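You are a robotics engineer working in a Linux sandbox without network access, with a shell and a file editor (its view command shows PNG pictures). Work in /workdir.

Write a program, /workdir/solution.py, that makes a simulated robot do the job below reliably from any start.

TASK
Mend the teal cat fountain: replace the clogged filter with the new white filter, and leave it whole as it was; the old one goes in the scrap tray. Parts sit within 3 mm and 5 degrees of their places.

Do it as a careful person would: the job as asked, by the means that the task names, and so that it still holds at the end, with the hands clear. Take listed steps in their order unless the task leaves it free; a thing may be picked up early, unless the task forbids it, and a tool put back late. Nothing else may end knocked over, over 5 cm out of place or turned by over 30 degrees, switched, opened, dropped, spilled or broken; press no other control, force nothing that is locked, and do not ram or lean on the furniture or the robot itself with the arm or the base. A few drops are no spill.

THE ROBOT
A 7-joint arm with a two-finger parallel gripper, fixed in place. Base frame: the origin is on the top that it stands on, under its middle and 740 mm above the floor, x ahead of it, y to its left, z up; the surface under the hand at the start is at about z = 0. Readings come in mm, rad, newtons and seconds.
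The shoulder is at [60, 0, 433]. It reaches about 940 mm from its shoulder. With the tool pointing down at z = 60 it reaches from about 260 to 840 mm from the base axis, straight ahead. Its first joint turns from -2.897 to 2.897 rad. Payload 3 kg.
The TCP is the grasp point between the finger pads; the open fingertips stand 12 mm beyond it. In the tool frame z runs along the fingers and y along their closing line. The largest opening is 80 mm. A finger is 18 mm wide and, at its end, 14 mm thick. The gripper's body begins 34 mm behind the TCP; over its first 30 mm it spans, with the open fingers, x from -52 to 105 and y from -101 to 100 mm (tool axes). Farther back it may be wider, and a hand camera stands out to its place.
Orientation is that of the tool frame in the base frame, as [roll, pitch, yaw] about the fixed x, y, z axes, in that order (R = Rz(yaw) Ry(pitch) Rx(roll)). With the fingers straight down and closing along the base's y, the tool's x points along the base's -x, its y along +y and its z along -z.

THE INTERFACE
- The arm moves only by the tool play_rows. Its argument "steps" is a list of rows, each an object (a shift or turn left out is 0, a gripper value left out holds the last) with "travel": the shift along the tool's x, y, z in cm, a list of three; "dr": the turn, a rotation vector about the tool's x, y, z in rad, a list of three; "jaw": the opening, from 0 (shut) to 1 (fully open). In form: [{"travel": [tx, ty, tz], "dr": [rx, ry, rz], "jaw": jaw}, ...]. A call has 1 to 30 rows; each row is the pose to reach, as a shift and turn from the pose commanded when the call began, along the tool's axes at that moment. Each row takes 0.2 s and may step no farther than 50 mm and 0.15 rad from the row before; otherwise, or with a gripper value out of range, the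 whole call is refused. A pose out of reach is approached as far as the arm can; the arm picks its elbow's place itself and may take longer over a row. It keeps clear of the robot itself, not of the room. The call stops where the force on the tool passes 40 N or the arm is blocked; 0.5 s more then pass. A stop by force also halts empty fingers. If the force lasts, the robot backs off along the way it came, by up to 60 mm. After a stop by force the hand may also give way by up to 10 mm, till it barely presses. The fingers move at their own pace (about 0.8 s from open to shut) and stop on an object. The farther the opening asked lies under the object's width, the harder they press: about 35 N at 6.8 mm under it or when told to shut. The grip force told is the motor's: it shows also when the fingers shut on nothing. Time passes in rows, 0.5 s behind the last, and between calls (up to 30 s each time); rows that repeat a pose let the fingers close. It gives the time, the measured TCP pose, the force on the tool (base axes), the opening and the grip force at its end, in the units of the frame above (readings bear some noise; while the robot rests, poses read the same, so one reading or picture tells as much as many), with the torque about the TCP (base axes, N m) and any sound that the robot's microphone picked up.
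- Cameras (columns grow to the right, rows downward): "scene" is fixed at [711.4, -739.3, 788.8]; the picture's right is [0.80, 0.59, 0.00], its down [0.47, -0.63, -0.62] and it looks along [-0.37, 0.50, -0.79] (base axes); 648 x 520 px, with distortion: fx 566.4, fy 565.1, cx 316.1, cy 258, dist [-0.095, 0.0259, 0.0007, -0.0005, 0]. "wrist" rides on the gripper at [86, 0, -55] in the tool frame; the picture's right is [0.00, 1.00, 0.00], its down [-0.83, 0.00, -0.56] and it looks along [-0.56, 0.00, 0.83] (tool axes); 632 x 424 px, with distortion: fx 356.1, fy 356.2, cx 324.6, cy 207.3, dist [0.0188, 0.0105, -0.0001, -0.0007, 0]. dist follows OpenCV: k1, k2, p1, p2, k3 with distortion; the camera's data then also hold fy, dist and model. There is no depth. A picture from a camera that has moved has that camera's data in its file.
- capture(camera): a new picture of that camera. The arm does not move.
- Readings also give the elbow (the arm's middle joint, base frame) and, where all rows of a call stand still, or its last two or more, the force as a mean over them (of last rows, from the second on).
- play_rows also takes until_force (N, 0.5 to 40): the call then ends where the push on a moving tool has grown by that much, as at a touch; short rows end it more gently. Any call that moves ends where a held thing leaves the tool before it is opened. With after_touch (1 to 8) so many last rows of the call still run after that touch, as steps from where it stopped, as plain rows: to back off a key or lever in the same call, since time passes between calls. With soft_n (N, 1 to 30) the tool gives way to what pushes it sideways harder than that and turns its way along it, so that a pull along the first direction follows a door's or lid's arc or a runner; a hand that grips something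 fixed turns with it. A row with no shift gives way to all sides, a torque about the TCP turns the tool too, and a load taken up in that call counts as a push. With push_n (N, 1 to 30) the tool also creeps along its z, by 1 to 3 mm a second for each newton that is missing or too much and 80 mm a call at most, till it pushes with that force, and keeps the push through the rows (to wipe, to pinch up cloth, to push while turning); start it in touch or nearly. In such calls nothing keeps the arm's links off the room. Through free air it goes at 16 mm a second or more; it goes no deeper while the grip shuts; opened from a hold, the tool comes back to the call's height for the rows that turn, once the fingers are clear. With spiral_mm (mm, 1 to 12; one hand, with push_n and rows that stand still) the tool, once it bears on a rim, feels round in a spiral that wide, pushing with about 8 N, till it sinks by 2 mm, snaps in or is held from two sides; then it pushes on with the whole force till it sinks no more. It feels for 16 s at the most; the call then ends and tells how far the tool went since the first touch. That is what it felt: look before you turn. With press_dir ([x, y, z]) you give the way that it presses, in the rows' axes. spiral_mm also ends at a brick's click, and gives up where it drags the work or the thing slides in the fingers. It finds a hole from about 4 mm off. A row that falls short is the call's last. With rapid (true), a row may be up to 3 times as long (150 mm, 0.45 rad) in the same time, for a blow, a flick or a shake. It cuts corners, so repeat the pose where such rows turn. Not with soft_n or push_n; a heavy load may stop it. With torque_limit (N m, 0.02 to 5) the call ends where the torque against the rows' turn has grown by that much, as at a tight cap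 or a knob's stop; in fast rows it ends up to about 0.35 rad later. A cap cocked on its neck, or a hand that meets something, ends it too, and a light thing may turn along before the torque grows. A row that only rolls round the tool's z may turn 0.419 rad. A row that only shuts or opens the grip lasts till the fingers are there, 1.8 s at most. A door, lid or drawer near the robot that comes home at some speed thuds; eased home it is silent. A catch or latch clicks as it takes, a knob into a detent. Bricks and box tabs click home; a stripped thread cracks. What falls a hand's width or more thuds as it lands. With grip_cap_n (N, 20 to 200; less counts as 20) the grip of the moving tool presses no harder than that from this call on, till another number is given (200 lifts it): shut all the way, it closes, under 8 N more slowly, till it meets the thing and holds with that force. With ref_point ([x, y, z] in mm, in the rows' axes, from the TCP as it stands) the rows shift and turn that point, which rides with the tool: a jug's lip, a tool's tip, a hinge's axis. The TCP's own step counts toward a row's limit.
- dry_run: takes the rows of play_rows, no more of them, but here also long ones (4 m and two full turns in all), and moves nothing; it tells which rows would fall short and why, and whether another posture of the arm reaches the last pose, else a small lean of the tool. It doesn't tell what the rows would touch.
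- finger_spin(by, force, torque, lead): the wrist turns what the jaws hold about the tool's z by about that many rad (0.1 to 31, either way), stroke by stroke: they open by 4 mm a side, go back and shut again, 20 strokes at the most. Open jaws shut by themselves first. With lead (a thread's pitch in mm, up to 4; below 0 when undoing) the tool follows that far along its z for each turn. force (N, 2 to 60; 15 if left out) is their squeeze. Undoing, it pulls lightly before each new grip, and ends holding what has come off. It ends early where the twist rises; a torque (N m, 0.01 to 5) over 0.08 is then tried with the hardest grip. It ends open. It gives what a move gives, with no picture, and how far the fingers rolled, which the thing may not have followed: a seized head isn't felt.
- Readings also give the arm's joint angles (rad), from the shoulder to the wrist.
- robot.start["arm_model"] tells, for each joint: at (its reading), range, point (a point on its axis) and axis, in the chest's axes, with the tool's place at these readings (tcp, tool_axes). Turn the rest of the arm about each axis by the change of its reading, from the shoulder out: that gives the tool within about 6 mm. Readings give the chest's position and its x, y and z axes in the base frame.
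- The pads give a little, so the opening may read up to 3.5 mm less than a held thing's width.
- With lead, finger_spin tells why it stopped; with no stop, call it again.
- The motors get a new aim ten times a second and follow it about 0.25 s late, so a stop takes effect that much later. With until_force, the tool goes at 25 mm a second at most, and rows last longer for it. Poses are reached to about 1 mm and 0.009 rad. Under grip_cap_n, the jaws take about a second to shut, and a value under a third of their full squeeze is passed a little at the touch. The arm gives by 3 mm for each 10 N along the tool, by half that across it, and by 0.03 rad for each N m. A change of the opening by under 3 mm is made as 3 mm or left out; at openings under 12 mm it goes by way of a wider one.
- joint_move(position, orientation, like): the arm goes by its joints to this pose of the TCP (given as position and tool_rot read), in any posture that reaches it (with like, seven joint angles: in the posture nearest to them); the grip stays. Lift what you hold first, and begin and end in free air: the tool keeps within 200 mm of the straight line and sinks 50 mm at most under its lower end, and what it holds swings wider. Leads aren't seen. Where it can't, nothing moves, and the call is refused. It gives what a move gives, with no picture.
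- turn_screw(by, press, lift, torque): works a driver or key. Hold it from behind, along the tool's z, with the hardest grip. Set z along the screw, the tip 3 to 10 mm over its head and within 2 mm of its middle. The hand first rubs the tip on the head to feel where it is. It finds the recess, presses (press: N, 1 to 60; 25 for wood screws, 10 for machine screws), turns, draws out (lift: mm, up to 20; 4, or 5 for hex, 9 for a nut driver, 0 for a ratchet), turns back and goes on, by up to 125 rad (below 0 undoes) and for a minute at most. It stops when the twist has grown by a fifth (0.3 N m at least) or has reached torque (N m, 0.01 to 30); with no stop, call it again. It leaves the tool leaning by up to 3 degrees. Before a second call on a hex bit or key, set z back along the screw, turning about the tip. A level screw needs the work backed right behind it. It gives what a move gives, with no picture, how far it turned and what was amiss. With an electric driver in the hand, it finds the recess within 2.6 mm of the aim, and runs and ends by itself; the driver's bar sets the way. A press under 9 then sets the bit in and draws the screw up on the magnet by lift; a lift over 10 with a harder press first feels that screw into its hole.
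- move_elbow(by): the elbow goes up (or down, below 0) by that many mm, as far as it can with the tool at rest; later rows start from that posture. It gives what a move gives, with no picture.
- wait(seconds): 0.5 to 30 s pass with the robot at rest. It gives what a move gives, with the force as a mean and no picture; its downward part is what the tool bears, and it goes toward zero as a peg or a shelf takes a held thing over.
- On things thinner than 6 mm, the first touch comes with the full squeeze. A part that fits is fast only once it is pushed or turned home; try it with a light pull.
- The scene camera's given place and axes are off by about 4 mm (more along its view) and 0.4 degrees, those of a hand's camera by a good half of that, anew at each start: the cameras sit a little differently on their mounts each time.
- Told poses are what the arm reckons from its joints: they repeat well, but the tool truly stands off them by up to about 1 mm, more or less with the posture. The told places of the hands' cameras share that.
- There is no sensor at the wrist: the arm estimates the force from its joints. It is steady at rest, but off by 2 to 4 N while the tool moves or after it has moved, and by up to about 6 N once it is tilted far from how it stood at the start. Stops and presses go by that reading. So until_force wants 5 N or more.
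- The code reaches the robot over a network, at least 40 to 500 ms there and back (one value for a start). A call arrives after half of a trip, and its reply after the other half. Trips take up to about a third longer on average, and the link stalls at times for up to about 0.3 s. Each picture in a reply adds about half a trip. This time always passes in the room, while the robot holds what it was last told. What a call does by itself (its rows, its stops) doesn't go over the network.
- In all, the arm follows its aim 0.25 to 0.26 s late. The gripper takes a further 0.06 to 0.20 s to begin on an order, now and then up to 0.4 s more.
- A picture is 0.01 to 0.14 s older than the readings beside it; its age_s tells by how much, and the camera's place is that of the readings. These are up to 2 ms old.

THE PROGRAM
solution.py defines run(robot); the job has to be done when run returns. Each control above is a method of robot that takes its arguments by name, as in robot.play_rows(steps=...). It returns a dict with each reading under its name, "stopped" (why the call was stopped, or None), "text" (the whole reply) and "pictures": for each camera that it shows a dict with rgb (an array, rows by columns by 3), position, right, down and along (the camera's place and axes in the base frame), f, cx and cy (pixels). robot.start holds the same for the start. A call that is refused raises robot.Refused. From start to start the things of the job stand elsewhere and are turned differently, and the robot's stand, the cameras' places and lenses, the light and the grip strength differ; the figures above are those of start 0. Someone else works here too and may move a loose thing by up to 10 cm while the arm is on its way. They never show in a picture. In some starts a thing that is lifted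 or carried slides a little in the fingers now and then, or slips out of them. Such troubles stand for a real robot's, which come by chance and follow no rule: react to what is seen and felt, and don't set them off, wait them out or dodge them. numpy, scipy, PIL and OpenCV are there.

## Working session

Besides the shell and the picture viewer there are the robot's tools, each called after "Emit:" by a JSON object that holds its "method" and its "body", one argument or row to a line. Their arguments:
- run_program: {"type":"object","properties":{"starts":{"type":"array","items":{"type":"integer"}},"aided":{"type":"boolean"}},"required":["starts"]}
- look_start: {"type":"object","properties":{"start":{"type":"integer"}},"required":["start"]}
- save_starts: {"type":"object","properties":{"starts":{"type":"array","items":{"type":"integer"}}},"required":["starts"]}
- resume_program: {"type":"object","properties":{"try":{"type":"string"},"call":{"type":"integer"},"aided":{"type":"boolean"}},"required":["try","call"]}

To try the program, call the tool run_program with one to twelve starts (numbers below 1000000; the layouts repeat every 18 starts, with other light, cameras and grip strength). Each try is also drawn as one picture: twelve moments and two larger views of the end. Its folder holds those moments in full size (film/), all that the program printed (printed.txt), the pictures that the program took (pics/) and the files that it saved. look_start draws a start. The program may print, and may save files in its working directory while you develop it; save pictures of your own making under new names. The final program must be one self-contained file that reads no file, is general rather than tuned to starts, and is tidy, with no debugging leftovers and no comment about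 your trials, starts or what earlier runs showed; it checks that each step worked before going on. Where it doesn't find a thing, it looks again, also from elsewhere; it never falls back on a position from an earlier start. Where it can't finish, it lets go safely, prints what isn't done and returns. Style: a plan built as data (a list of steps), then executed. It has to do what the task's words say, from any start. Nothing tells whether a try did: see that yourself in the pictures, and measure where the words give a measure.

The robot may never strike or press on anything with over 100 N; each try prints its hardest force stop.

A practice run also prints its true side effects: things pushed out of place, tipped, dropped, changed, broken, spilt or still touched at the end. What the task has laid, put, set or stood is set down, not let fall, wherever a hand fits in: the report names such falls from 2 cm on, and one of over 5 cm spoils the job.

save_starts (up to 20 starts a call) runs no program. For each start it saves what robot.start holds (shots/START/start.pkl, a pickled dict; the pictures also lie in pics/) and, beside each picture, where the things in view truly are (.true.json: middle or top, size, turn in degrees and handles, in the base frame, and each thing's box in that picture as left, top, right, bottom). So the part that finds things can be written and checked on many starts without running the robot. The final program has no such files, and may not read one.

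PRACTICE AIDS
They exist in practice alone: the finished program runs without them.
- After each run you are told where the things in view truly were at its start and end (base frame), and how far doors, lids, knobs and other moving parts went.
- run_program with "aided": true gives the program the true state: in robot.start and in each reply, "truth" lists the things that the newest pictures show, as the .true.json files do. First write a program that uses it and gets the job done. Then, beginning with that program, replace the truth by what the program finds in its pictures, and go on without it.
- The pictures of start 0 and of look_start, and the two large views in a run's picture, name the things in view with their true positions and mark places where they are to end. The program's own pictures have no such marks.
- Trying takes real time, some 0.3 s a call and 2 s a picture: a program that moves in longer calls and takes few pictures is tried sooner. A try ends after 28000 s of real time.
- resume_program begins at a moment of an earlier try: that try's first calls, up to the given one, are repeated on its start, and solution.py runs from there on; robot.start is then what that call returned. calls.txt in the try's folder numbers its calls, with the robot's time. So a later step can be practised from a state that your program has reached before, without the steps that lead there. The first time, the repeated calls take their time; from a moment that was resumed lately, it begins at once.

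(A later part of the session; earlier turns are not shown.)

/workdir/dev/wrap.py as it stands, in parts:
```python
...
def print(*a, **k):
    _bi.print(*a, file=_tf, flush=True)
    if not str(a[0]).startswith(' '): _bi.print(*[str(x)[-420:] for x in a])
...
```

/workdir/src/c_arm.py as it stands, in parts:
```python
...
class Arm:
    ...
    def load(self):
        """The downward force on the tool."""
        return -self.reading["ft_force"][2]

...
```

Emit:
{"method": "run_program", "body": {
  "starts": [27,9,2,3,4,5,6,8,10,11,12,13],
  "aided": true
}}

```text
start 27: the program ran to its end; ended at 91 s after 37 calls; force stops 0; side effects: none; picture: runs/033_start27/film.png
truly, at the start (base frame, mm): cat fountain basin middle [352.0, -1.0, 32.0], turned 31.0 degrees; white filter middle [558.0, 173.0, 16.0], turned 23.0 degrees; drinking dish middle [352.0, -1.0, 85.0], turned 31.0 degrees; pump cover middle [352.0, -1.0, 27.0], turned 31.0 degrees; fountain spout middle [352.0, -1.0, 109.0], turned 31.0 degrees; scrap top [575.0, 24.0, 4.0], turned 120.0 degrees; scrap tray middle [575.0, 24.0, 11.0], turned 120.0 degrees
truly, at the end (base frame, mm): cat fountain basin middle [352.0, -1.0, 32.0], turned 31.0 degrees; white filter middle [558.0, 173.0, 16.0], turned 23.0 degrees; drinking dish middle [369.0, -1.0, 104.0], turned 76.0 degrees; pump cover middle [352.0, -1.0, 27.0], turned 31.0 degrees; riser pipe middle [352.0, -1.0, 78.0], turned 31.0 degrees; fountain spout middle [503.0, -180.0, 12.0], turned 31.0 degrees; scrap top [575.0, 24.0, 4.0], turned 120.0 degrees; scrap tray middle [575.0, 24.0, 11.0], turned 120.0 degrees; leaflet middle [509.0, 335.0, 133.0], turned 1.0 degrees
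DROP 5 [358.1  -4.1 132.9] fountain [352.4  -1.4   0. ]
While trying to take off the dish: the arm did not get there (out of reach).
 "solution.py", line 1191, in pick
    body, width = self.approach(name)
                  ~~~~~~~~~~~~~^^^^^^
  File "solution.py", line 1167, in approach
    self.find_lost(name)
    ~~~~~~~~~~~~~~^^^^^^
  File "solution.py", line 1088, in find_lost
    self.hunt(name, partial(self.spot_fallen, name), self.bench.lost[name])
                                                     ~~~~~~~~~~~~~~~^^^^^^
KeyError: 'dish'

start 9: the program ran to its end; ended at 90 s after 40 calls; force stops 0; side effects: none; picture: runs/033_start9/film.png
truly, at the start (base frame, mm): cat fountain basin middle [352.0, -1.0, 32.0], turned 31.0 degrees; white filter middle [558.0, 174.0, 16.0], turned 23.0 degrees; drinking dish middle [352.0, -1.0, 85.0], turned 31.0 degrees; pump cover middle [352.0, -1.0, 27.0], turned 31.0 degrees; fountain spout middle [352.0, -1.0, 109.0], turned 31.0 degrees; scrap top [575.0, 25.0, 4.0], turned 120.0 degrees; leaflet middle [509.0, 336.0, 133.0], turned 1.0 degrees; scrap tray middle [575.0, 25.0, 11.0], turned 120.0 degrees
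truly, at the end (base frame, mm): cat fountain basin middle [352.0, -1.0, 32.0], turned 31.0 degrees; white filter middle [558.0, 174.0, 16.0], turned 23.0 degrees; drinking dish middle [383.0, 0.0, 68.0], turned 81.0 degrees; pump cover middle [352.0, -1.0, 27.0], turned 31.0 degrees; riser pipe middle [352.0, -1.0, 77.0], turned 31.0 degrees; fountain spout middle [504.0, -180.0, 12.0], turned 31.0 degrees; scrap top [575.0, 25.0, 4.0], turned 120.0 degrees; scrap tray middle [575.0, 25.0, 11.0], turned 120.0 degrees; leaflet middle [509.0, 336.0, 133.0], turned 1.0 degrees
DROP 8 [359.7  -5.8 132.9] fountain [352.6  -1.7   0. ]
REST (np.float64(30.0), 68.0, 71, [-20.0, 157.0])
ELBOW [0.29, -0.17, -0.33, 2.9, -0.15, 0.4, 1.4] [0.29, -0.17, -0.33, 2.9, -0.15, 0.4, 1.4] [ 0.2  0.2 -0.1]
The fountain is whole with the white filter in it; the clogged one is in the scrap tray.

start 2: the program ran to its end; ended at 105 s after 40 calls; force stops 0; side effects: none; picture: runs/033_start2/film.png
truly, at the start (base frame, mm): cat fountain basin middle [274.0, 327.0, 32.0], turned 65.0 degrees; white filter middle [426.0, 481.0, 16.0], turned -31.0 degrees; drinking dish middle [275.0, 327.0, 85.0], turned 65.0 degrees; pump cover middle [274.0, 327.0, 27.0], turned 65.0 degrees; fountain spout middle [274.0, 327.0, 109.0], turned 65.0 degrees; scrap top [331.0, 603.0, 4.0], turned 111.0 degrees
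truly, at the end (base frame, mm): cat fountain basin middle [274.0, 327.0, 32.0], turned 65.0 degrees; white filter middle [426.0, 481.0, 16.0], turned -31.0 degrees; drinking dish middle [258.0, 359.0, 67.0], turned -166.0 degrees; pump cover middle [274.0, 327.0, 27.0], turned 65.0 degrees; riser pipe middle [275.0, 327.0, 78.0], turned 65.0 degrees; fountain spout middle [46.0, 395.0, 12.0], turned 65.0 degrees; scrap top [331.0, 603.0, 4.0], turned 111.0 degrees; scrap tray middle [331.0, 603.0, 11.0], turned 111.0 degrees; leaflet middle [130.0, 705.0, 133.0], turned 50.0 degrees
DROP 11 [285.  327.6 133.4] fountain [274.8 326.5   0. ]
REST (np.float64(37.0), 67.0, 67, [-20.0, 153.0])
ELBOW [0.31, -0.06, 0.7, 2.76, 0.08, 0.43, 1.24] [0.31, -0.06, 0.7, 2.76, 0.08, 0.43, 1.24] [ 0.  -0.2 -0.2]
The fountain is whole with the white filter in it; the clogged one is in the scrap tray.

start 3: the program ran to its end; ended at 88 s after 40 calls; force stops 0; side effects: none; picture: runs/033_start3/film.png
truly, at the start (base frame, mm): cat fountain basin middle [143.0, 520.0, 32.0], turned -81.0 degrees; white filter middle [163.0, 297.0, 16.0], turned 177.0 degrees; drinking dish middle [143.0, 520.0, 85.0], turned -81.0 degrees; pump cover middle [143.0, 520.0, 27.0], turned -81.0 degrees; fountain spout middle [143.0, 520.0, 109.0], turned -81.0 degrees; scrap top [361.0, 256.0, 4.0], turned -60.0 degrees; leaflet middle [490.0, 572.0, 133.0], turned -101.0 degrees; scrap tray middle [361.0, 256.0, 11.0], turned -60.0 degrees
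truly, at the end (base frame, mm): cat fountain basin middle [143.0, 520.0, 32.0], turned -81.0 degrees; white filter middle [163.0, 297.0, 16.0], turned 177.0 degrees; drinking dish middle [175.0, 539.0, 65.0], turned 165.0 degrees; pump cover middle [143.0, 520.0, 27.0], turned -81.0 degrees; riser pipe middle [143.0, 520.0, 78.0], turned -81.0 degrees; fountain spout middle [-49.0, 395.0, 12.0], turned -81.0 degrees; scrap top [361.0, 256.0, 4.0], turned -60.0 degrees; leaflet middle [490.0, 572.0, 133.0], turned -101.0 degrees; scrap tray middle [361.0, 256.0, 11.0], turned -60.0 degrees
DROP 14 [134.  530.7 132.6] fountain [143.3 520.9   0. ]
REST (np.float64(36.0), 65.0, 66, [-16.0, 146.0])
ELBOW [1.15, 0.28, 0.25, 2.3, -0.13, 0.58, 1.39] [1.15, 0.28, 0.25, 2.3, -0.13, 0.58, 1.39] [ 0.3 -0.1 -0.3]
The fountain is whole with the white filter in it; the clogged one is in the scrap tray.

start 4: the program ran to its end; ended at 91 s after 40 calls; force stops 0; side effects: none; picture: runs/033_start4/film.png
truly, at the start (base frame, mm): cat fountain basin middle [237.0, 351.0, 32.0], turned 45.0 degrees; white filter middle [355.0, 477.0, 16.0], turned 14.0 degrees; drinking dish middle [237.0, 351.0, 85.0], turned 45.0 degrees; pump cover middle [237.0, 351.0, 27.0], turned 45.0 degrees; fountain spout middle [237.0, 351.0, 109.0], turned 45.0 degrees; scrap top [483.0, 594.0, 4.0], turned 26.0 degrees; leaflet middle [61.0, 505.0, 133.0], turned 48.0 degrees
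truly, at the end (base frame, mm): cat fountain basin middle [237.0, 351.0, 32.0], turned 45.0 degrees; white filter middle [355.0, 477.0, 16.0], turned 14.0 degrees; drinking dish middle [212.0, 385.0, 63.0], turned 158.0 degrees; pump cover middle [237.0, 351.0, 27.0], turned 45.0 degrees; riser pipe middle [237.0, 351.0, 78.0], turned 45.0 degrees; fountain spout middle [432.0, 227.0, 12.0], turned 45.0 degrees; scrap top [483.0, 594.0, 4.0], turned 26.0 degrees; leaflet middle [61.0, 505.0, 133.0], turned 48.0 degrees; scrap tray middle [483.0, 594.0, 11.0], turned 26.0 degrees
DROP 18 [255.2 353.1 133.5] fountain [236.6 352.    0. ]
REST (np.float64(41.0), 63.0, 62, [-13.0, 140.0])
ELBOW [0.51, -0.04, 0.61, 2.75, 0.06, 0.43, 1.25] [0.51, -0.04, 0.61, 2.75, 0.06, 0.43, 1.25] [-0.   0.  -0.1]
The fountain is whole with the white filter in it; the clogged one is in the scrap tray.

start 5: the program ran to its end; ended at 84 s after 40 calls; force stops 0; side effects: none; picture: runs/033_start5/film.png
truly, at the start (base frame, mm): cat fountain basin middle [423.0, 129.0, 32.0], turned -3.0 degrees; white filter middle [631.0, 78.0, 16.0], turned -102.0 degrees; drinking dish middle [423.0, 129.0, 85.0], turned -3.0 degrees; pump cover middle [423.0, 129.0, 27.0], turned -3.0 degrees; riser pipe middle [423.0, 129.0, 78.0], turned -3.0 degrees; fountain spout middle [423.0, 129.0, 109.0], turned -3.0 degrees; scrap top [776.0, 119.0, 4.0], turned 26.0 degrees; leaflet middle [426.0, 373.0, 133.0], turned 2.0 degrees; scrap tray middle [776.0, 119.0, 11.0], turned 26.0 degrees
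truly, at the end (base frame, mm): cat fountain basin middle [423.0, 129.0, 32.0], turned -3.0 degrees; white filter middle [631.0, 78.0, 16.0], turned -102.0 degrees; drinking dish middle [448.0, 162.0, 64.0], turned 107.0 degrees; pump cover middle [423.0, 129.0, 27.0], turned -3.0 degrees; riser pipe middle [423.0, 129.0, 78.0], turned -3.0 degrees; fountain spout middle [505.0, -83.0, 12.0], turned -4.0 degrees; scrap top [776.0, 119.0, 4.0], turned 26.0 degrees; leaflet middle [426.0, 373.0, 133.0], turned 2.0 degrees; scrap tray middle [776.0, 119.0, 11.0], turned 26.0 degrees
DROP 24 [440.9 112.8 132.5] fountain [423.2 128.7   0. ]
REST (np.float64(42.0), 64.0, 62, [-20.0, 149.0])
ELBOW [0.05, -0.06, 0.3, 2.78, 0.05, 0.43, 1.26] [0.05, -0.06, 0.3, 2.77, 0.05, 0.43, 1.26] [-0.  -0.3 -0.2]
The fountain is whole with the white filter in it; the clogged one is in the scrap tray.

start 6: the program ran to its end; ended at 91 s after 40 calls; force stops 0; side effects: none; picture: runs/033_start6/film.png
truly, at the start (base frame, mm): cat fountain basin middle [285.0, 325.0, 32.0], turned 42.0 degrees; white filter middle [545.0, 631.0, 16.0], turned -123.0 degrees; drinking dish middle [285.0, 325.0, 85.0], turned 42.0 degrees; pump cover middle [285.0, 325.0, 27.0], turned 42.0 degrees; fountain spout middle [285.0, 325.0, 109.0], turned 42.0 degrees; scrap top [408.0, 720.0, 4.0], turned 62.0 degrees; leaflet middle [80.0, 559.0, 133.0], turned 29.0 degrees
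truly, at the end (base frame, mm): cat fountain basin middle [285.0, 325.0, 32.0], turned 42.0 degrees; white filter middle [545.0, 631.0, 16.0], turned -123.0 degrees; drinking dish middle [307.0, 353.0, 99.0], turned 40.0 degrees; pump cover middle [285.0, 325.0, 27.0], turned 42.0 degrees; riser pipe middle [285.0, 325.0, 78.0], turned 42.0 degrees; fountain spout middle [504.0, 372.0, 12.0], turned 42.0 degrees; leaflet middle [80.0, 559.0, 133.0], turned 29.0 degrees
DROP 32 [305.3 351.  132.4] fountain [284.8 325.    0. ]
REST (np.float64(36.0), 99.0, 35, [50.0, 149.0])
ELBOW [0.88, -0.03, 0.08, 2.74, -0.0, 0.43, 1.3] [0.88, -0.03, 0.08, 2.74, -0.0, 0.43, 1.3] [-0.1  0.  -0. ]
The fountain is whole with the white filter in it; the clogged one is in the scrap tray.

start 8: the program ran to its end; ended at 90 s after 40 calls; force stops 0; side effects: none; picture: runs/033_start8/film.png
truly, at the start (base frame, mm): cat fountain basin middle [435.0, 39.0, 32.0], turned 36.0 degrees; white filter middle [747.0, 24.0, 16.0], turned 153.0 degrees; drinking dish middle [435.0, 39.0, 85.0], turned 36.0 degrees; pump cover middle [435.0, 39.0, 27.0], turned 36.0 degrees; riser pipe middle [435.0, 39.0, 78.0], turned 36.0 degrees; fountain spout middle [435.0, 39.0, 109.0], turned 36.0 degrees; scrap top [861.0, 110.0, 4.0], turned -4.0 degrees; leaflet middle [510.0, 307.0, 133.0], turned -3.0 degrees
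truly, at the end (base frame, mm): cat fountain basin middle [435.0, 39.0, 32.0], turned 36.0 degrees; white filter middle [747.0, 24.0, 16.0], turned 153.0 degrees; drinking dish middle [473.0, 14.0, 99.0], turned 40.0 degrees; pump cover middle [435.0, 39.0, 27.0], turned 36.0 degrees; riser pipe middle [435.0, 39.0, 78.0], turned 36.0 degrees; fountain spout middle [504.0, -180.0, 12.0], turned 36.0 degrees; scrap top [861.0, 110.0, 4.0], turned -4.0 degrees; leaflet middle [510.0, 307.0, 133.0], turned -3.0 degrees
DROP 40 [468.3  15.4 133.2] fountain [435.3  38.5   0. ]
REST (np.float64(45.0), 99.0, 28, [50.0, 148.0])
ELBOW [-0.22, -0.08, 0.34, 2.8, 0.06, 0.42, 1.25] [-0.22, -0.08, 0.34, 2.8, 0.06, 0.42, 1.25] [ 0.  -0.1 -0.2]
The fountain is whole with the white filter in it; the clogged one is in the scrap tray.

start 10: the program ran to its end; ended at 94 s after 40 calls; force stops 0; side effects: none; picture: runs/033_start10/film.png
truly, at the start (base frame, mm): cat fountain basin middle [266.0, 347.0, 32.0], turned -4.0 degrees; white filter middle [355.0, 635.0, 16.0], turned -43.0 degrees; drinking dish middle [266.0, 347.0, 85.0], turned -4.0 degrees; pump cover middle [266.0, 347.0, 27.0], turned -4.0 degrees; fountain spout middle [266.0, 347.0, 109.0], turned -4.0 degrees; scrap top [197.0, 765.0, 4.0], turned 26.0 degrees; leaflet middle [-72.0, 536.0, 133.0], turned 42.0 degrees; scrap tray middle [197.0, 765.0, 11.0], turned 26.0 degrees
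truly, at the end (base frame, mm): cat fountain basin middle [266.0, 347.0, 32.0], turned -4.0 degrees; white filter middle [355.0, 635.0, 16.0], turned -43.0 degrees; drinking dish middle [188.0, 356.0, 73.0], turned -6.0 degrees; pump cover middle [266.0, 347.0, 27.0], turned -4.0 degrees; riser pipe middle [266.0, 347.0, 78.0], turned -4.0 degrees; fountain spout middle [480.0, 420.0, 12.0], turned -3.0 degrees; scrap top [197.0, 765.0, 4.0], turned 26.0 degrees; leaflet middle [-72.0, 536.0, 133.0], turned 42.0 degrees
DROP 50 [215.8 353.3 163.4] fountain [266.  347.7   0. ]
REST (np.float64(78.0), 73.0, 0, [63.0, 83.0])
ELBOW [1.49, -0.01, -0.46, 2.72, -0.01, 0.44, 1.31] [1.49, -0.01, -0.46, 2.72, -0.01, 0.44, 1.31] [ 0.2 -0.3 -0.2]
The fountain is whole with the white filter in it; the clogged one is in the scrap tray.

start 11: the program ran to its end; ended at 83 s after 40 calls; force stops 0; side effects: none; picture: runs/033_start11/film.png
truly, at the start (base frame, mm): cat fountain basin middle [296.0, 450.0, 32.0], turned 75.0 degrees; white filter middle [444.0, 622.0, 16.0], turned -108.0 degrees; drinking dish middle [296.0, 450.0, 85.0], turned 75.0 degrees; pump cover middle [296.0, 450.0, 27.0], turned 75.0 degrees; fountain spout middle [296.0, 450.0, 109.0], turned 75.0 degrees; scrap top [265.0, 788.0, 4.0], turned 69.0 degrees
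truly, at the end (base frame, mm): cat fountain basin middle [296.0, 450.0, 32.0], turned 75.0 degrees; white filter middle [444.0, 622.0, 16.0], turned -108.0 degrees; drinking dish middle [321.0, 376.0, 73.0], turned 65.0 degrees; pump cover middle [296.0, 450.0, 27.0], turned 75.0 degrees; riser pipe middle [296.0, 450.0, 78.0], turned 75.0 degrees; fountain spout middle [528.0, 419.0, 12.0], turned 74.0 degrees; scrap top [265.0, 788.0, 4.0], turned 69.0 degrees; leaflet middle [-6.0, 596.0, 133.0], turned 49.0 degrees; scrap tray middle [265.0, 788.0, 11.0], turned 69.0 degrees
DROP 62 [315.9 390.  132.4] fountain [296.6 449.5   0. ]
REST (np.float64(77.0), 73.0, 0, [63.0, 83.0])
ELBOW [0.84, 0.23, 0.24, 2.37, -0.11, 0.55, 1.38] [0.84, 0.23, 0.24, 2.37, -0.11, 0.55, 1.38] [-0.  -0.3 -0.2]
The fountain is whole with the white filter in it; the clogged one is in the scrap tray.

start 12: the program ran to its end; ended at 83 s after 40 calls; force stops 0; side effects: none; picture: runs/033_start12/film.png
truly, at the start (base frame, mm): cat fountain basin middle [453.0, 86.0, 32.0], turned -36.0 degrees; white filter middle [492.0, 301.0, 16.0], turned -92.0 degrees; drinking dish middle [453.0, 86.0, 85.0], turned -36.0 degrees; pump cover middle [453.0, 86.0, 27.0], turned -36.0 degrees; fountain spout middle [453.0, 86.0, 109.0], turned -36.0 degrees; scrap top [727.0, 230.0, 4.0], turned 52.0 degrees; leaflet middle [451.0, 476.0, 133.0], turned 1.0 degrees
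truly, at the end (base frame, mm): cat fountain basin middle [453.0, 86.0, 32.0], turned -36.0 degrees; white filter middle [492.0, 301.0, 16.0], turned -92.0 degrees; drinking dish middle [531.0, 74.0, 73.0], turned -36.0 degrees; pump cover middle [453.0, 86.0, 27.0], turned -36.0 degrees; riser pipe middle [453.0, 86.0, 78.0], turned -36.0 degrees; fountain spout middle [648.0, -36.0, 12.0], turned -36.0 degrees; scrap top [727.0, 230.0, 4.0], turned 52.0 degrees; scrap tray middle [727.0, 230.0, 11.0], turned 52.0 degrees; leaflet middle [451.0, 476.0, 133.0], turned 1.0 degrees
DROP 78 [530.8  73.6 132.9] fountain [453.4  86.    0. ]
REST (np.float64(78.0), 73.0, 0, [63.0, 83.0])
ELBOW [0.21, -0.02, 0.0, 2.72, -0.0, 0.44, 1.3] [0.21, -0.02, 0.0, 2.72, -0.0, 0.44, 1.3] [-0.2 -0.3  0.1]
The fountain is whole with the white filter in it; the clogged one is in the scrap tray.

start 13: the program ran to its end; ended at 82 s after 40 calls; force stops 0; side effects: none; picture: runs/033_start13/film.png
truly, at the start (base frame, mm): cat fountain basin middle [293.0, 363.0, 32.0], turned 18.0 degrees; white filter middle [487.0, 453.0, 16.0], turned -154.0 degrees; drinking dish middle [293.0, 363.0, 85.0], turned 18.0 degrees; pump cover middle [293.0, 363.0, 27.0], turned 18.0 degrees; fountain spout middle [293.0, 363.0, 109.0], turned 18.0 degrees; scrap top [393.0, 659.0, 4.0], turned 69.0 degrees; leaflet middle [49.0, 531.0, 133.0], turned 31.0 degrees; scrap tray middle [393.0, 659.0, 11.0], turned 69.0 degrees
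truly, at the end (base frame, mm): cat fountain basin middle [293.0, 363.0, 32.0], turned 18.0 degrees; white filter middle [487.0, 453.0, 16.0], turned -154.0 degrees; drinking dish middle [368.0, 240.0, 41.0], turned 22.0 degrees; pump cover middle [293.0, 363.0, 27.0], turned 18.0 degrees; riser pipe middle [293.0, 363.0, 78.0], turned 18.0 degrees; fountain spout middle [504.0, 276.0, 12.0], turned 19.0 degrees; scrap top [393.0, 659.0, 4.0], turned 69.0 degrees; leaflet middle [49.0, 531.0, 133.0], turned 31.0 degrees; scrap tray middle [393.0, 659.0, 11.0], turned 69.0 degrees
DROP 100 [341.8 275.3 133.1] fountain [293.3 363.    0. ]
REST (np.float64(144.0), 41.0, 34, [-15.0, 97.0])
ELBOW [0.9, 0.05, 0.1, 2.63, -0.01, 0.46, 1.3] [0.9, 0.05, 0.1, 2.63, -0.01, 0.46, 1.3] [-0.1 -0.  -0.1]
The fountain is whole with the white filter in it; the clogged one is in the scrap tray.
```

```bash
cd /workdir && grep " q \[" runs/033_start27/trace.txt | sed 's/ F \[[^]]*\]//' | cut -c1-300 | grep -v " n2 "; grep " q \[" runs/033_start9/trace.txt | sed 's/ F \[[^]]*\]//' | cut -c1-200 | grep -v " n2 "; python - <<'E'
import pickle
log=pickle.load(open('/workdir/runs/033_start9/log.pkl','rb'))
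print(log[-1][2]['text'][:900]); print(log[0][2]['arm_model'])
E
```

```text
  #2 t10  n22  p [404.9, -0.1, 185.7] rot [3.14, 0.0, -1.95] q [ 0.8  0.  -0.8  2.9  0.1  0.2 -1.3] w 80.1  
  #4 t15  n19  p [404.8, 0.2, 185.2] rot [3.14, -0.0, -3.14] q [ 0.7  0.  -0.6  2.9  0.1  0.2 -0.1] w 80.1  
  #6 t19  n19  p [404.9, -0.6, 184.8] rot [3.14, 0.0, 1.94] q [ 0.6  0.  -0.6  2.9  0.1  0.2  1.2] w 80.1  
  #9 t37  n20  p [356.5, -0.7, 161.1] rot [3.14, 0.0, -3.14] q [ 0.8  0.1 -0.7  3.   0.5  0.1 -0.4] w 54.9  
  #11 t41  n12 {'until_force': 6} p [353.1, -1.5, 110.4] rot [-3.14, 0.0, -3.14] q [ 0.2  0.4  0.1  2.8  1.4 -0.  -1.1] w 54.9  
  #15 t47  n6  p [352.7, -1.0, 117.9] rot [3.14, 0.0, -3.14] q [ 0.2  0.3  0.   2.8  1.3 -0.  -1. ] w 30.6  {'heard': 'pop'}
  #16 t52  n19  p [503.6, -180.8, 39.0] rot [-3.14, 0.02, 3.14] q [-0.   0.7 -0.2  2.3  0.8  0.2 -1. ] w 30.6  
  #18 t56  n13 {'until_force': 6} p [503.1, -180.1, 13.6] rot [3.14, 0.0, 3.14] q [-0.1  0.8 -0.2  2.2  0.9  0.2 -1. ] w 30.6 stopped in row 13: touch 
  #20 t59  n3  p [502.2, -180.1, 63.7] rot [3.14, 0.0, 3.14] q [ 0.   0.7 -0.3  2.3  0.8  0.2 -1. ] w 44.7  
  #22 t63  n15  p [351.7, -1.5, 140.9] rot [-3.14, -0.0, 3.14] q [ 0.4  0.2 -0.2  2.9  0.9  0.  -0.6] w 56.7  
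  #24 t67  n11 {'until_force': 6} p [351.7, -1.4, 91.2] rot [-3.14, 0.0, 3.14] q [ 0.1  0.5  0.2  2.7  1.8 -0.1 -1.6] w 56.7  
  #28 t73  n6  p [352.1, -2.0, 98.8] rot [-3.14, 0.0, 3.14] q [-0.1  0.4  0.3  2.7  1.7 -0.1 -1.5] w 32.7  
  #29 t75  n5  p [357.2, -4.0, 148.8] rot [-3.14, -0.0, -3.14] q [-0.7  0.5  0.9  2.6  2.  -0.4 -1.9] w 32.7  
  #31 t78  n3  p [357.2, -4.0, 148.8] rot [-3.14, -0.0, -3.14] q [-0.7  0.5  0.9  2.6  2.  -0.4 -1.9] w 44.7  
  #32 t80  n7  p [404.5, -1.7, 230.0] rot [3.14, 0.0, 3.14] q [-0.5  0.3  0.6  2.3  2.9 -0.6 -2.8] w 79.8  
  #34 t83  n16  p [403.6, -1.6, 228.7] rot [-3.14, 0.01, -2.24] q [-0.6  0.3  0.7  2.4  2.8 -0.6 -3.7] w 79.8  {'out of reach, approached as far as the arm can': 'row 10 (row 10: joint 6, 7 at its end (1 is at the shoulder); short by 2.0 mm and 0.07 rad)'}
  #35 t84  n6  p [403.1, -1.4, 227.1] rot [-3.13, 0.01, -2.15] q [-0.7  0.3  0.8  2.4  2.7 -0.6 -3.7] w 79.8  {'out of reach, approached as far as the arm can': 'row 2 (row 2: joint 6, 7 at its end (1 is at the shoulder); short by 2.0 mm and 0.052 rad)'}
  #36 t85  n19  p [402.8, -1.2, 229.9] rot [-3.13, 0.02, -2.15] q [-0.7  0.3  0.8  2.4  2.7 -0.6 -3.7] w 79.8  {'out of reach, approached as far as the arm can': 'row 1 (row 1: joint 6, 7 at its end (1 is at the shoulder); short by 9.0 mm and 0.0 rad)'}
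  #37 t91 joint_move n0  p [404.8, -1.6, 340.1] rot [-3.14, -0.0, 3.14] q [-0.  -0.5  0.   2.8  0.   0.8 -0. ] w 79.8  
  #2 t8  n20  p [404.4, -13.8, 185.0] rot [3.14, 0.0, -1.98] q [ 0.4  0.  -0.5  2.9  0.1  0.2 -1.3] w 80.0  
  #4 t13  n19  p [404.4, -12.9, 184.9] rot [3.14, 0.0, 3.1] q [ 0.3  0.  -0.4  2.9  0.   0.2 -0. ] w 80.0  
  #6 t18  n19  p [404.6, -13.9, 184.9] rot [-3.14, 0.0, 1.9] q [ 0.2  0.  -0.2  2.9  0.   0.2  1.2] w 80.0  
  #9 t34  n20  p [355.9, -1.0, 160.9] rot [-3.14, -0.0, 3.1] q [ 0.5  0.1 -0.4  3.   0.3  0.1 -0.2] w 55.0  
  #11 t38  n12 {'until_force': 6} p [353.0, -1.2, 110.6] rot [-3.14, -0.0, 3.1] q [-0.1  0.3  0.3  2.9  0.7 -0.1 -0.5] w 55.0  
  #15 t44  n6  p [353.2, -1.1, 118.2] rot [-3.14, -0.0, 3.1] q [-0.   0.3  0.2  2.9  0.7 -0.1 -0.5] w 30.7  
  #16 t49  n19  p [503.5, -180.2, 38.6] rot [-3.14, 0.01, 3.1] q [-0.2  0.7 -0.1  2.3  0.6  0.1 -0.8] w 30.7  
  #18 t53  n12 {'until_force': 6} p [504.2, -179.9, 13.9] rot [-3.14, 0.01, 3.1] q [-0.2  0.8 -0.1  2.3  0.6  0.1 -0.8] w 30.7 stopped in row 12: touch 
  #20 t56  n3  p [504.7, -179.4, 64.3] rot [3.14, 0.0, 3.1] q [-0.1  0.7 -0.2  2.3  0.6  0.2 -0.8] w 44.8  
  #22 t60  n15  p [352.9, -1.8, 141.5] rot [3.14, 0.0, 3.1] q [ 0.2  0.2 -0.   3.   0.6  0.  -0.4] w 56.8  
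  #24 t64  n11 {'until_force': 6} p [353.0, -1.6, 90.8] rot [3.14, -0.0, 3.1] q [-0.2  0.4  0.3  2.9  0.7 -0.2 -0.5] w 56.8  
  #28 t69  n6  p [352.9, -1.5, 99.1] rot [3.14, -0.0, 3.1] q [-0.1  0.4  0.3  2.9  0.7 -0.2 -0.5] w 32.8  
  #29 t71  n5  p [360.1, -5.8, 148.9] rot [3.14, -0.0, 3.1] q [ 0.3  0.1 -0.2  3.   0.5  0.1 -0.4] w 32.6  
  #31 t74  n3  p [360.1, -5.8, 148.8] rot [3.14, -0.0, 3.1] q [ 0.3  0.1 -0.2  3.   0.5  0.1 -0.4] w 44.6  
  #32 t76  n7  p [404.5, -1.5, 230.0] rot [3.14, 0.0, 3.13] q [ 0.5 -0.2 -0.6  2.9 -0.3  0.4  0.2] w 79.6  
  #34 t80  n16  p [405.2, -1.4, 229.8] rot [3.14, 0.0, -1.85] q [ 0.7 -0.2 -0.8  2.9 -0.4  0.4 -1.1] w 79.6  
  #36 t86  n22  p [405.4, -1.5, 230.1] rot [3.14, 0.0, 2.22] q [ 0.3 -0.2 -0.4  2.9 -0.2  0.4  1. ] w 79.6  
  #37 t88  n8  p [404.9, -1.7, 229.8] rot [3.14, 0.0, 1.84] q [ 0.3 -0.2 -0.3  2.9 -0.1  0.4  1.4] w 79.6  
  #40 t90 move_elbow n0 {'by': 100} p [405.0, -1.7, 229.9] rot [3.14, 0.0, 1.84] q [ 0.3 -0.2 -0.3  2.9 -0.1  0.4  1.4] w 79.6  {'out of reach, approached as far as the arm can': 'row 1'}
time: 89.8
position: [405.0, -1.7, 229.9]
tool_rot: [3.14, 0.005, 1.838]
ft_force: [-1.7, 0.2, -0.6]
ft_torque: [-0.16, -0.18, 0.03]
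width: 79.6
grip_force: 0.0
joint angles: [0.286, -0.169, -0.328, 2.901, -0.15, 0.401, 1.405]
elbow: [90.2, -19.1, 757.9]
out of reach, approached as far as the arm can: row 1
chest position: [-0.2, -0.1, 433.0]
chest axes: [[1.0, 0.0, 0.0], [0.0, 1.0, 0.0], [0.0, 0.0, 1.0]]
{'at': [0.38397, -0.1967, 0.03875, 2.65604, 0.01187, 0.68068, 0.4126], 'range': [[-2.86234, 2.86234], [-1.72788, 1.72788], [-2.86234, 2.86234], [0.10472, 3.03687], [-2.86234, 2.86234], [-0.57596, 3.12414], [-3.64774, 2.07694]], 'point': [[60.0, 0.0, 0.0], [60.0, 0.0, 0.0], [2.7, -23.1, 309.9], [76.5, 10.1, 326.1], [356.5, 133.8, 80.0], [356.5, 133.8, 80.0], [437.3, 169.1, -26.9]], 'axis': [[0.0, 0.0, 1.0], [-0.3745, 0.9272, 0.0], [-0.1812, -0.0732, 0.9807], [-0.4095, 0.9123, -0.0076], [0.5775, 0.2528, -0.7763], [-0.4011, 0.916, -0.0001], [0.0013, 0.0005, -1.0]], 'slides': [False, False, False, False, False, False, False], 'tcp': [437.4, 169.2, -126.9], 'tool_axes': [[-1.0, 0.0, -0.0013], [-0.0001, 1.0, 0.0005], [0.0013, 0.0005, -1.0]]}
```

```bash
cd /workdir && ls && wc -l src/*.py && cat build.sh && cat src/a_head.py
```

```text
build.sh
dev
pics
runs
shots
solution.py
src
start0
  214 src/a_head.py
  319 src/b_vision.py
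  255 src/c_arm.py
   96 src/d_bench.py
  607 src/e_job.py
 1491 total
#!/bin/sh
cd /workdir; cat src/*.py > solution.py; [ "$1" = final ] || cat dev/wrap.py ${2:+dev/$2} >> solution.py; python -c "compile(open('solution.py').read(),'s','exec')"; wc -l solution.py
"""Replaces the clogged filter of the cat fountain.

The fountain is a loose stack on the basin's post: filter, pump cover, riser pipe, dish, spout.
The upper parts are set aside on free table, the filters are changed and the stack is built up again.
All parts are round, so each is found by fitting its profile to the edges in a picture.
Lengths are in mm, angles in rad, forces in N; places are in the base frame.
"""
from collections import namedtuple
from contextlib import suppress
from functools import cached_property, partial
from itertools import cycle, product

import cv2
import numpy as np
from scipy.spatial.distance import cdist
from scipy.spatial.transform import Rotation

# profile: (radius, height) corners; seat: height of its foot in the whole fountain; guide: the part that it
# goes onto; grips: (height over its foot, opening), first where it stands, then where it has fallen over;
# rests: the tilts in degrees at which it lies still on a level floor; tint: its colour class.
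Kind = namedtuple("Kind", "profile seat guide grips rests tint")
RING = [(14.1, 0), (22.1, 0), (23.5, 1.4), (23.5, 30.4), (22.1, 31.8), (14.1, 31.8)]
RING_GRIPS = [(16, 45.7), (24, 45.7), (8, 45.7)]
KINDS = {
    "basin": Kind([(0, 0), (84.3, 0), (93.6, 62.6), (89.4, 62.6), (79.9, 11.6), (75, 6.5), (32.4, 6.5),
                   (32.4, 9.6), (30, 9.6), (30, 6.5), (12.8, 6.5), (12.8, 37.3), (11.8, 38.7), (4.8, 38.7),
                   (4.8, 59.6), (3.7, 61.8), (0, 61.8)], 0, None, [], [0], "teal"),
    "clogged filter": Kind(RING, 7, "basin", [(30, 45.7), *RING_GRIPS], [0, 90], "brown"),
    "white filter": Kind(RING, 7, "basin", [(28, 45.7), *RING_GRIPS], [0, 90], "pale"),
    "pump cover": Kind([(24.6, 0), (28.6, 0), (28.6, 36.8), (26.6, 38.9), (5.9, 38.9), (5.9, 36), (24.6, 36)],
                       7, "basin", [(29, 56), (20, 56), (29, 56), (9, 56)], [0, 90, 180], "pale"),
    "riser pipe": Kind([(6, 0), (18.1, 0), (18.1, 2.3), (11.4, 2.9), (12.1, 27.5), (7.1, 27.5), (7.1, 60.2),
                        (5.9, 61.5), (3.7, 61.5), (3.7, 22), (6, 22)],
                       46.9, "basin", [(42, 13.3), (19, 23), (42, 13.3)], [0, 101], "pale"),
    "dish": Kind([(7.4, 0), (58, 0), (66.1, 12.4), (64.4, 12.4), (57, 1), (17, 1), (17, 18.3), (16, 19.5),
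                  (7.4, 19.5)], 74.8, "riser pipe", [(16, 32.9), (16, 32.9)], [0], "pale"),
    "spout": Kind([(7.5, 0), (16.1, 0), (16.1, 15.8), (12.9, 20.7), (2.7, 23.8), (2.7, 12), (7.5, 12)],
                  96.9, "riser pipe", [(14, 31), (8, 31), (1, 31), (14, 31)], [0, 90, 178], "yellow"),
}
WHOLE = ("basin", "clogged filter", "pump cover", "riser pipe", "dish", "spout")
SNAPS = ("pump cover", "riser pipe", "spout")
TRAY_SIZE, TRAY_RIM, TRAY_FLOOR = (120, 100), 22, 4
LEAFLET_HALF, LEAFLET_LEAN, LEAFLET_TOP = 210, 153, 265
PLATE_LOW, PLATE_HIGH, POLE = (-220, -160, 0), (135, 225, 100), np.array([-180, 175, 0])
UP = np.array([0.0, 0.0, 1.0])


class Trouble(Exception):
    """A step did not work out and may be tried again."""


class Buried(Trouble):
    """A part has fallen into the basin and a mounted one is over it; the arguments are their names."""


# ---------------------------------------------------------------- geometry

def unit(v):
    return v / np.maximum(np.linalg.norm(v, axis=-1, keepdims=True), 1e-9)


def spin(rotvec):
    return Rotation.from_rotvec(rotvec).as_matrix()


def wrap(angle):
    return (angle + np.pi) % (2 * np.pi) - np.pi


def bearing(point):
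    return np.arctan2(point[1], point[0])


def at_height(point, z):
    return np.array([point[0], point[1], z], float)


def ring(radius, z, count):
    turn = 2 * np.pi * np.arange(count) / count
    return np.stack([radius * np.cos(turn), radius * np.sin(turn), np.full(count, float(z))], 1)


def disc(radius, step):
    """Level offsets on a square grid, out to the radius."""
    line = step * np.arange(-int(radius / step), int(radius / step) + 1)
    points = np.stack([*np.meshgrid(line, line), np.zeros((len(line),) * 2)], -1).reshape(-1, 3)
    return points[np.linalg.norm(points, axis=1) <= radius]


def peaks(points, scores, apart, count):
    """Indices of the best scores whose points lie well apart."""
    scores, best = scores.astype(float), []
    while len(best) < count and len(scores) and scores.max() > 0:
        best.append(int(scores.argmax()))
        scores[np.linalg.norm(points - points[best[-1]], axis=1) < apart] = 0
    return best


class Body:
    """A round part, placed by the middle of its foot and the direction of its axis."""

    def __init__(self, name, foot, axis=UP):
        self.name, self.kind = name, KINDS[name]
        self.profile = np.array(self.kind.profile, float)
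        self.radius, self.height = self.profile.max(0)
        self.foot, self.axis = np.array(foot, float), unit(np.array(axis, float))

    @property
    def middle(self):
        return self.point(self.height / 2)

    @property
    def tilt(self):
        return np.arccos(np.clip(self.axis[2], -1, 1))

    @property
    def bottom(self):
        """The height of its lowest point."""
        return self.foot[2] + (self.profile @ [-np.sin(self.tilt), self.axis[2]]).min()

    @cached_property
    def frame(self):
        side = np.eye(3)[np.argmin(np.abs(self.axis))]
        first = unit(side - self.axis * (side @ self.axis))
        return np.stack([first, np.cross(self.axis, first), self.axis], 1)

    @cached_property
    def cloud(self):
        """Points all over its surface."""
        rings = []
        for here, there in zip(self.profile, np.roll(self.profile, -1, 0)):
            for r, z in np.linspace(here, there, 1 + int(np.linalg.norm(there - here) / 10), endpoint=False):
                rings.append(ring(r, z, max(8, int(r * 0.7))))
        return self.foot + np.concatenate(rings) @ self.frame.T

    def point(self, height):
        return self.foot + height * self.axis

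    def moved(self, shift=np.zeros(3), turn=np.eye(3), pivot=np.zeros(3)):
        return Body(self.name, pivot + turn @ (self.foot - pivot) + shift, turn @ self.axis)

    def flipped(self):
        return Body(self.name, self.point(self.height), -self.axis)

    def toward(self, direction):
        """A ring is the same from both ends: this gives it with its axis nearer to the direction."""
        return self.flipped() if self.kind.profile is RING and self.axis @ direction < 0 else self

    def hides(self, points, eye):
        """Which of the points this body hides from the eye."""
        p, d = (points - self.foot) @ self.frame, (eye - points) @ self.frame
        (r0, z0), (r1, z1) = self.profile.T[:, :, None], np.roll(self.profile, -1, 0).T[:, :, None]
        flat = z1 == z0
        slope = (r1 - r0) / np.where(flat, 1, z1 - z0)
        rp, rd = r0 + slope * (p[:, 2] - z0), slope * d[:, 2]
        a = d[:, 0] ** 2 + d[:, 1] ** 2 - rd ** 2
        b = p[:, 0] * d[:, 0] + p[:, 1] * d[:, 1] - rp * rd
        c = p[:, 0] ** 2 + p[:, 1] ** 2 - rp ** 2
        with np.errstate(all="ignore"):
            t = (z0 - p[:, 2]) / d[:, 2]
            r = np.hypot(p[:, 0] + t * d[:, 0], p[:, 1] + t * d[:, 1])
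            hit = flat & (t > 0) & (t < 1) & ((r - r0) * (r - r1) <= 0)
            root = np.sqrt(b * b - a * c)
            for t in ((-b - root) / a, (-b + root) / a):
                z = p[:, 2] + t * d[:, 2]
                hit |= ~flat & (t > 0) & (t < 1) & ((z - z0) * (z - z1) <= 0)
        return hit.any(0)

    def edges(self, view, others=(), spacing=4.0):
        """Unhidden points of its creases and outlines, with their normals in the picture."""
        eye = (view.origin - self.foot) @ self.frame
        step = spacing * np.linalg.norm(eye) / view.focal[0]
        ahead = np.roll(self.profile, -1, 0)
        along = unit(ahead - self.profile)
        out = np.stack([along[:, 1], -along[:, 0]], 1)
        corner = unit(out + np.roll(out, 1, 0))
        rows = []
        for i, (r, z) in enumerate(self.profile):
            if r > 0:
                count = int(np.clip(2 * np.pi * r / step, 6, 160))
                turn = bearing(eye) + 2 * np.pi * (np.arange(count) + 0.5) / count
                rows.append(np.broadcast_arrays(turn, r, z, *corner[i], 1.0, 0.0, 0.0))
            count = int(np.linalg.norm(ahead[i] - self.profile[i]) / step)
            if out[i, 0] > 0.05 and count:
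                cosine = (r - out[i, 1] * (eye[2] - z) / out[i, 0]) / max(np.hypot(*eye[:2]), 1e-6)
                side = np.linspace(self.profile[i], ahead[i], 2 * count + 1)[1::2].T
                for sign in (-1, 1) if abs(cosine) < 1 else ():
                    turn = bearing(eye) + sign * np.arccos(cosine)
                    rows.append(np.broadcast_arrays(turn, *side, *out[i], 0.0, *along[i]))
        turn, r, z, out_r, out_z, around, run_r, run_z = np.concatenate(rows, 1)[:, :, None]
        radial = np.hstack([np.cos(turn), np.sin(turn), 0 * turn]) @ self.frame.T
        points = self.foot + radial * r + self.axis * z
        lifted = points + 0.15 * (radial * out_r + self.axis * out_z)
        tangent = np.cross(self.axis, radial) * around + radial * run_r + self.axis * run_z
        keep = np.arange(len(points))
        for body in (self, *others):
            keep = keep[~body.hides(lifted[keep], view.origin)]
        return points[keep], view.normals(points[keep], tangent[keep])


def resting(name, near, floor, tilts):
    """The part on a level floor in every direction, at each of the tilts."""
    bodies = [Body(name, np.zeros(3), axis) for tilt in np.radians(tilts)
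              for axis in ring(np.sin(tilt), np.cos(tilt), max(1, int(30 * np.sin(tilt))))]
    return [body.moved(at_height(near - body.middle, floor - body.bottom)) for body in bodies]


def leaflet_points(place, along, up):
    """Points of the leaflet's leaning sheet; place is (x, y, yaw) of the middle of its lower edge."""
    along, up = np.broadcast_arrays(along, up)
    local = np.stack([along * LEAFLET_HALF, up * LEAFLET_LEAN, np.maximum(up, 0) * LEAFLET_TOP], -1)
    return local.reshape(-1, 3) @ spin(UP * place[2]).T + at_height(place, 0)
```

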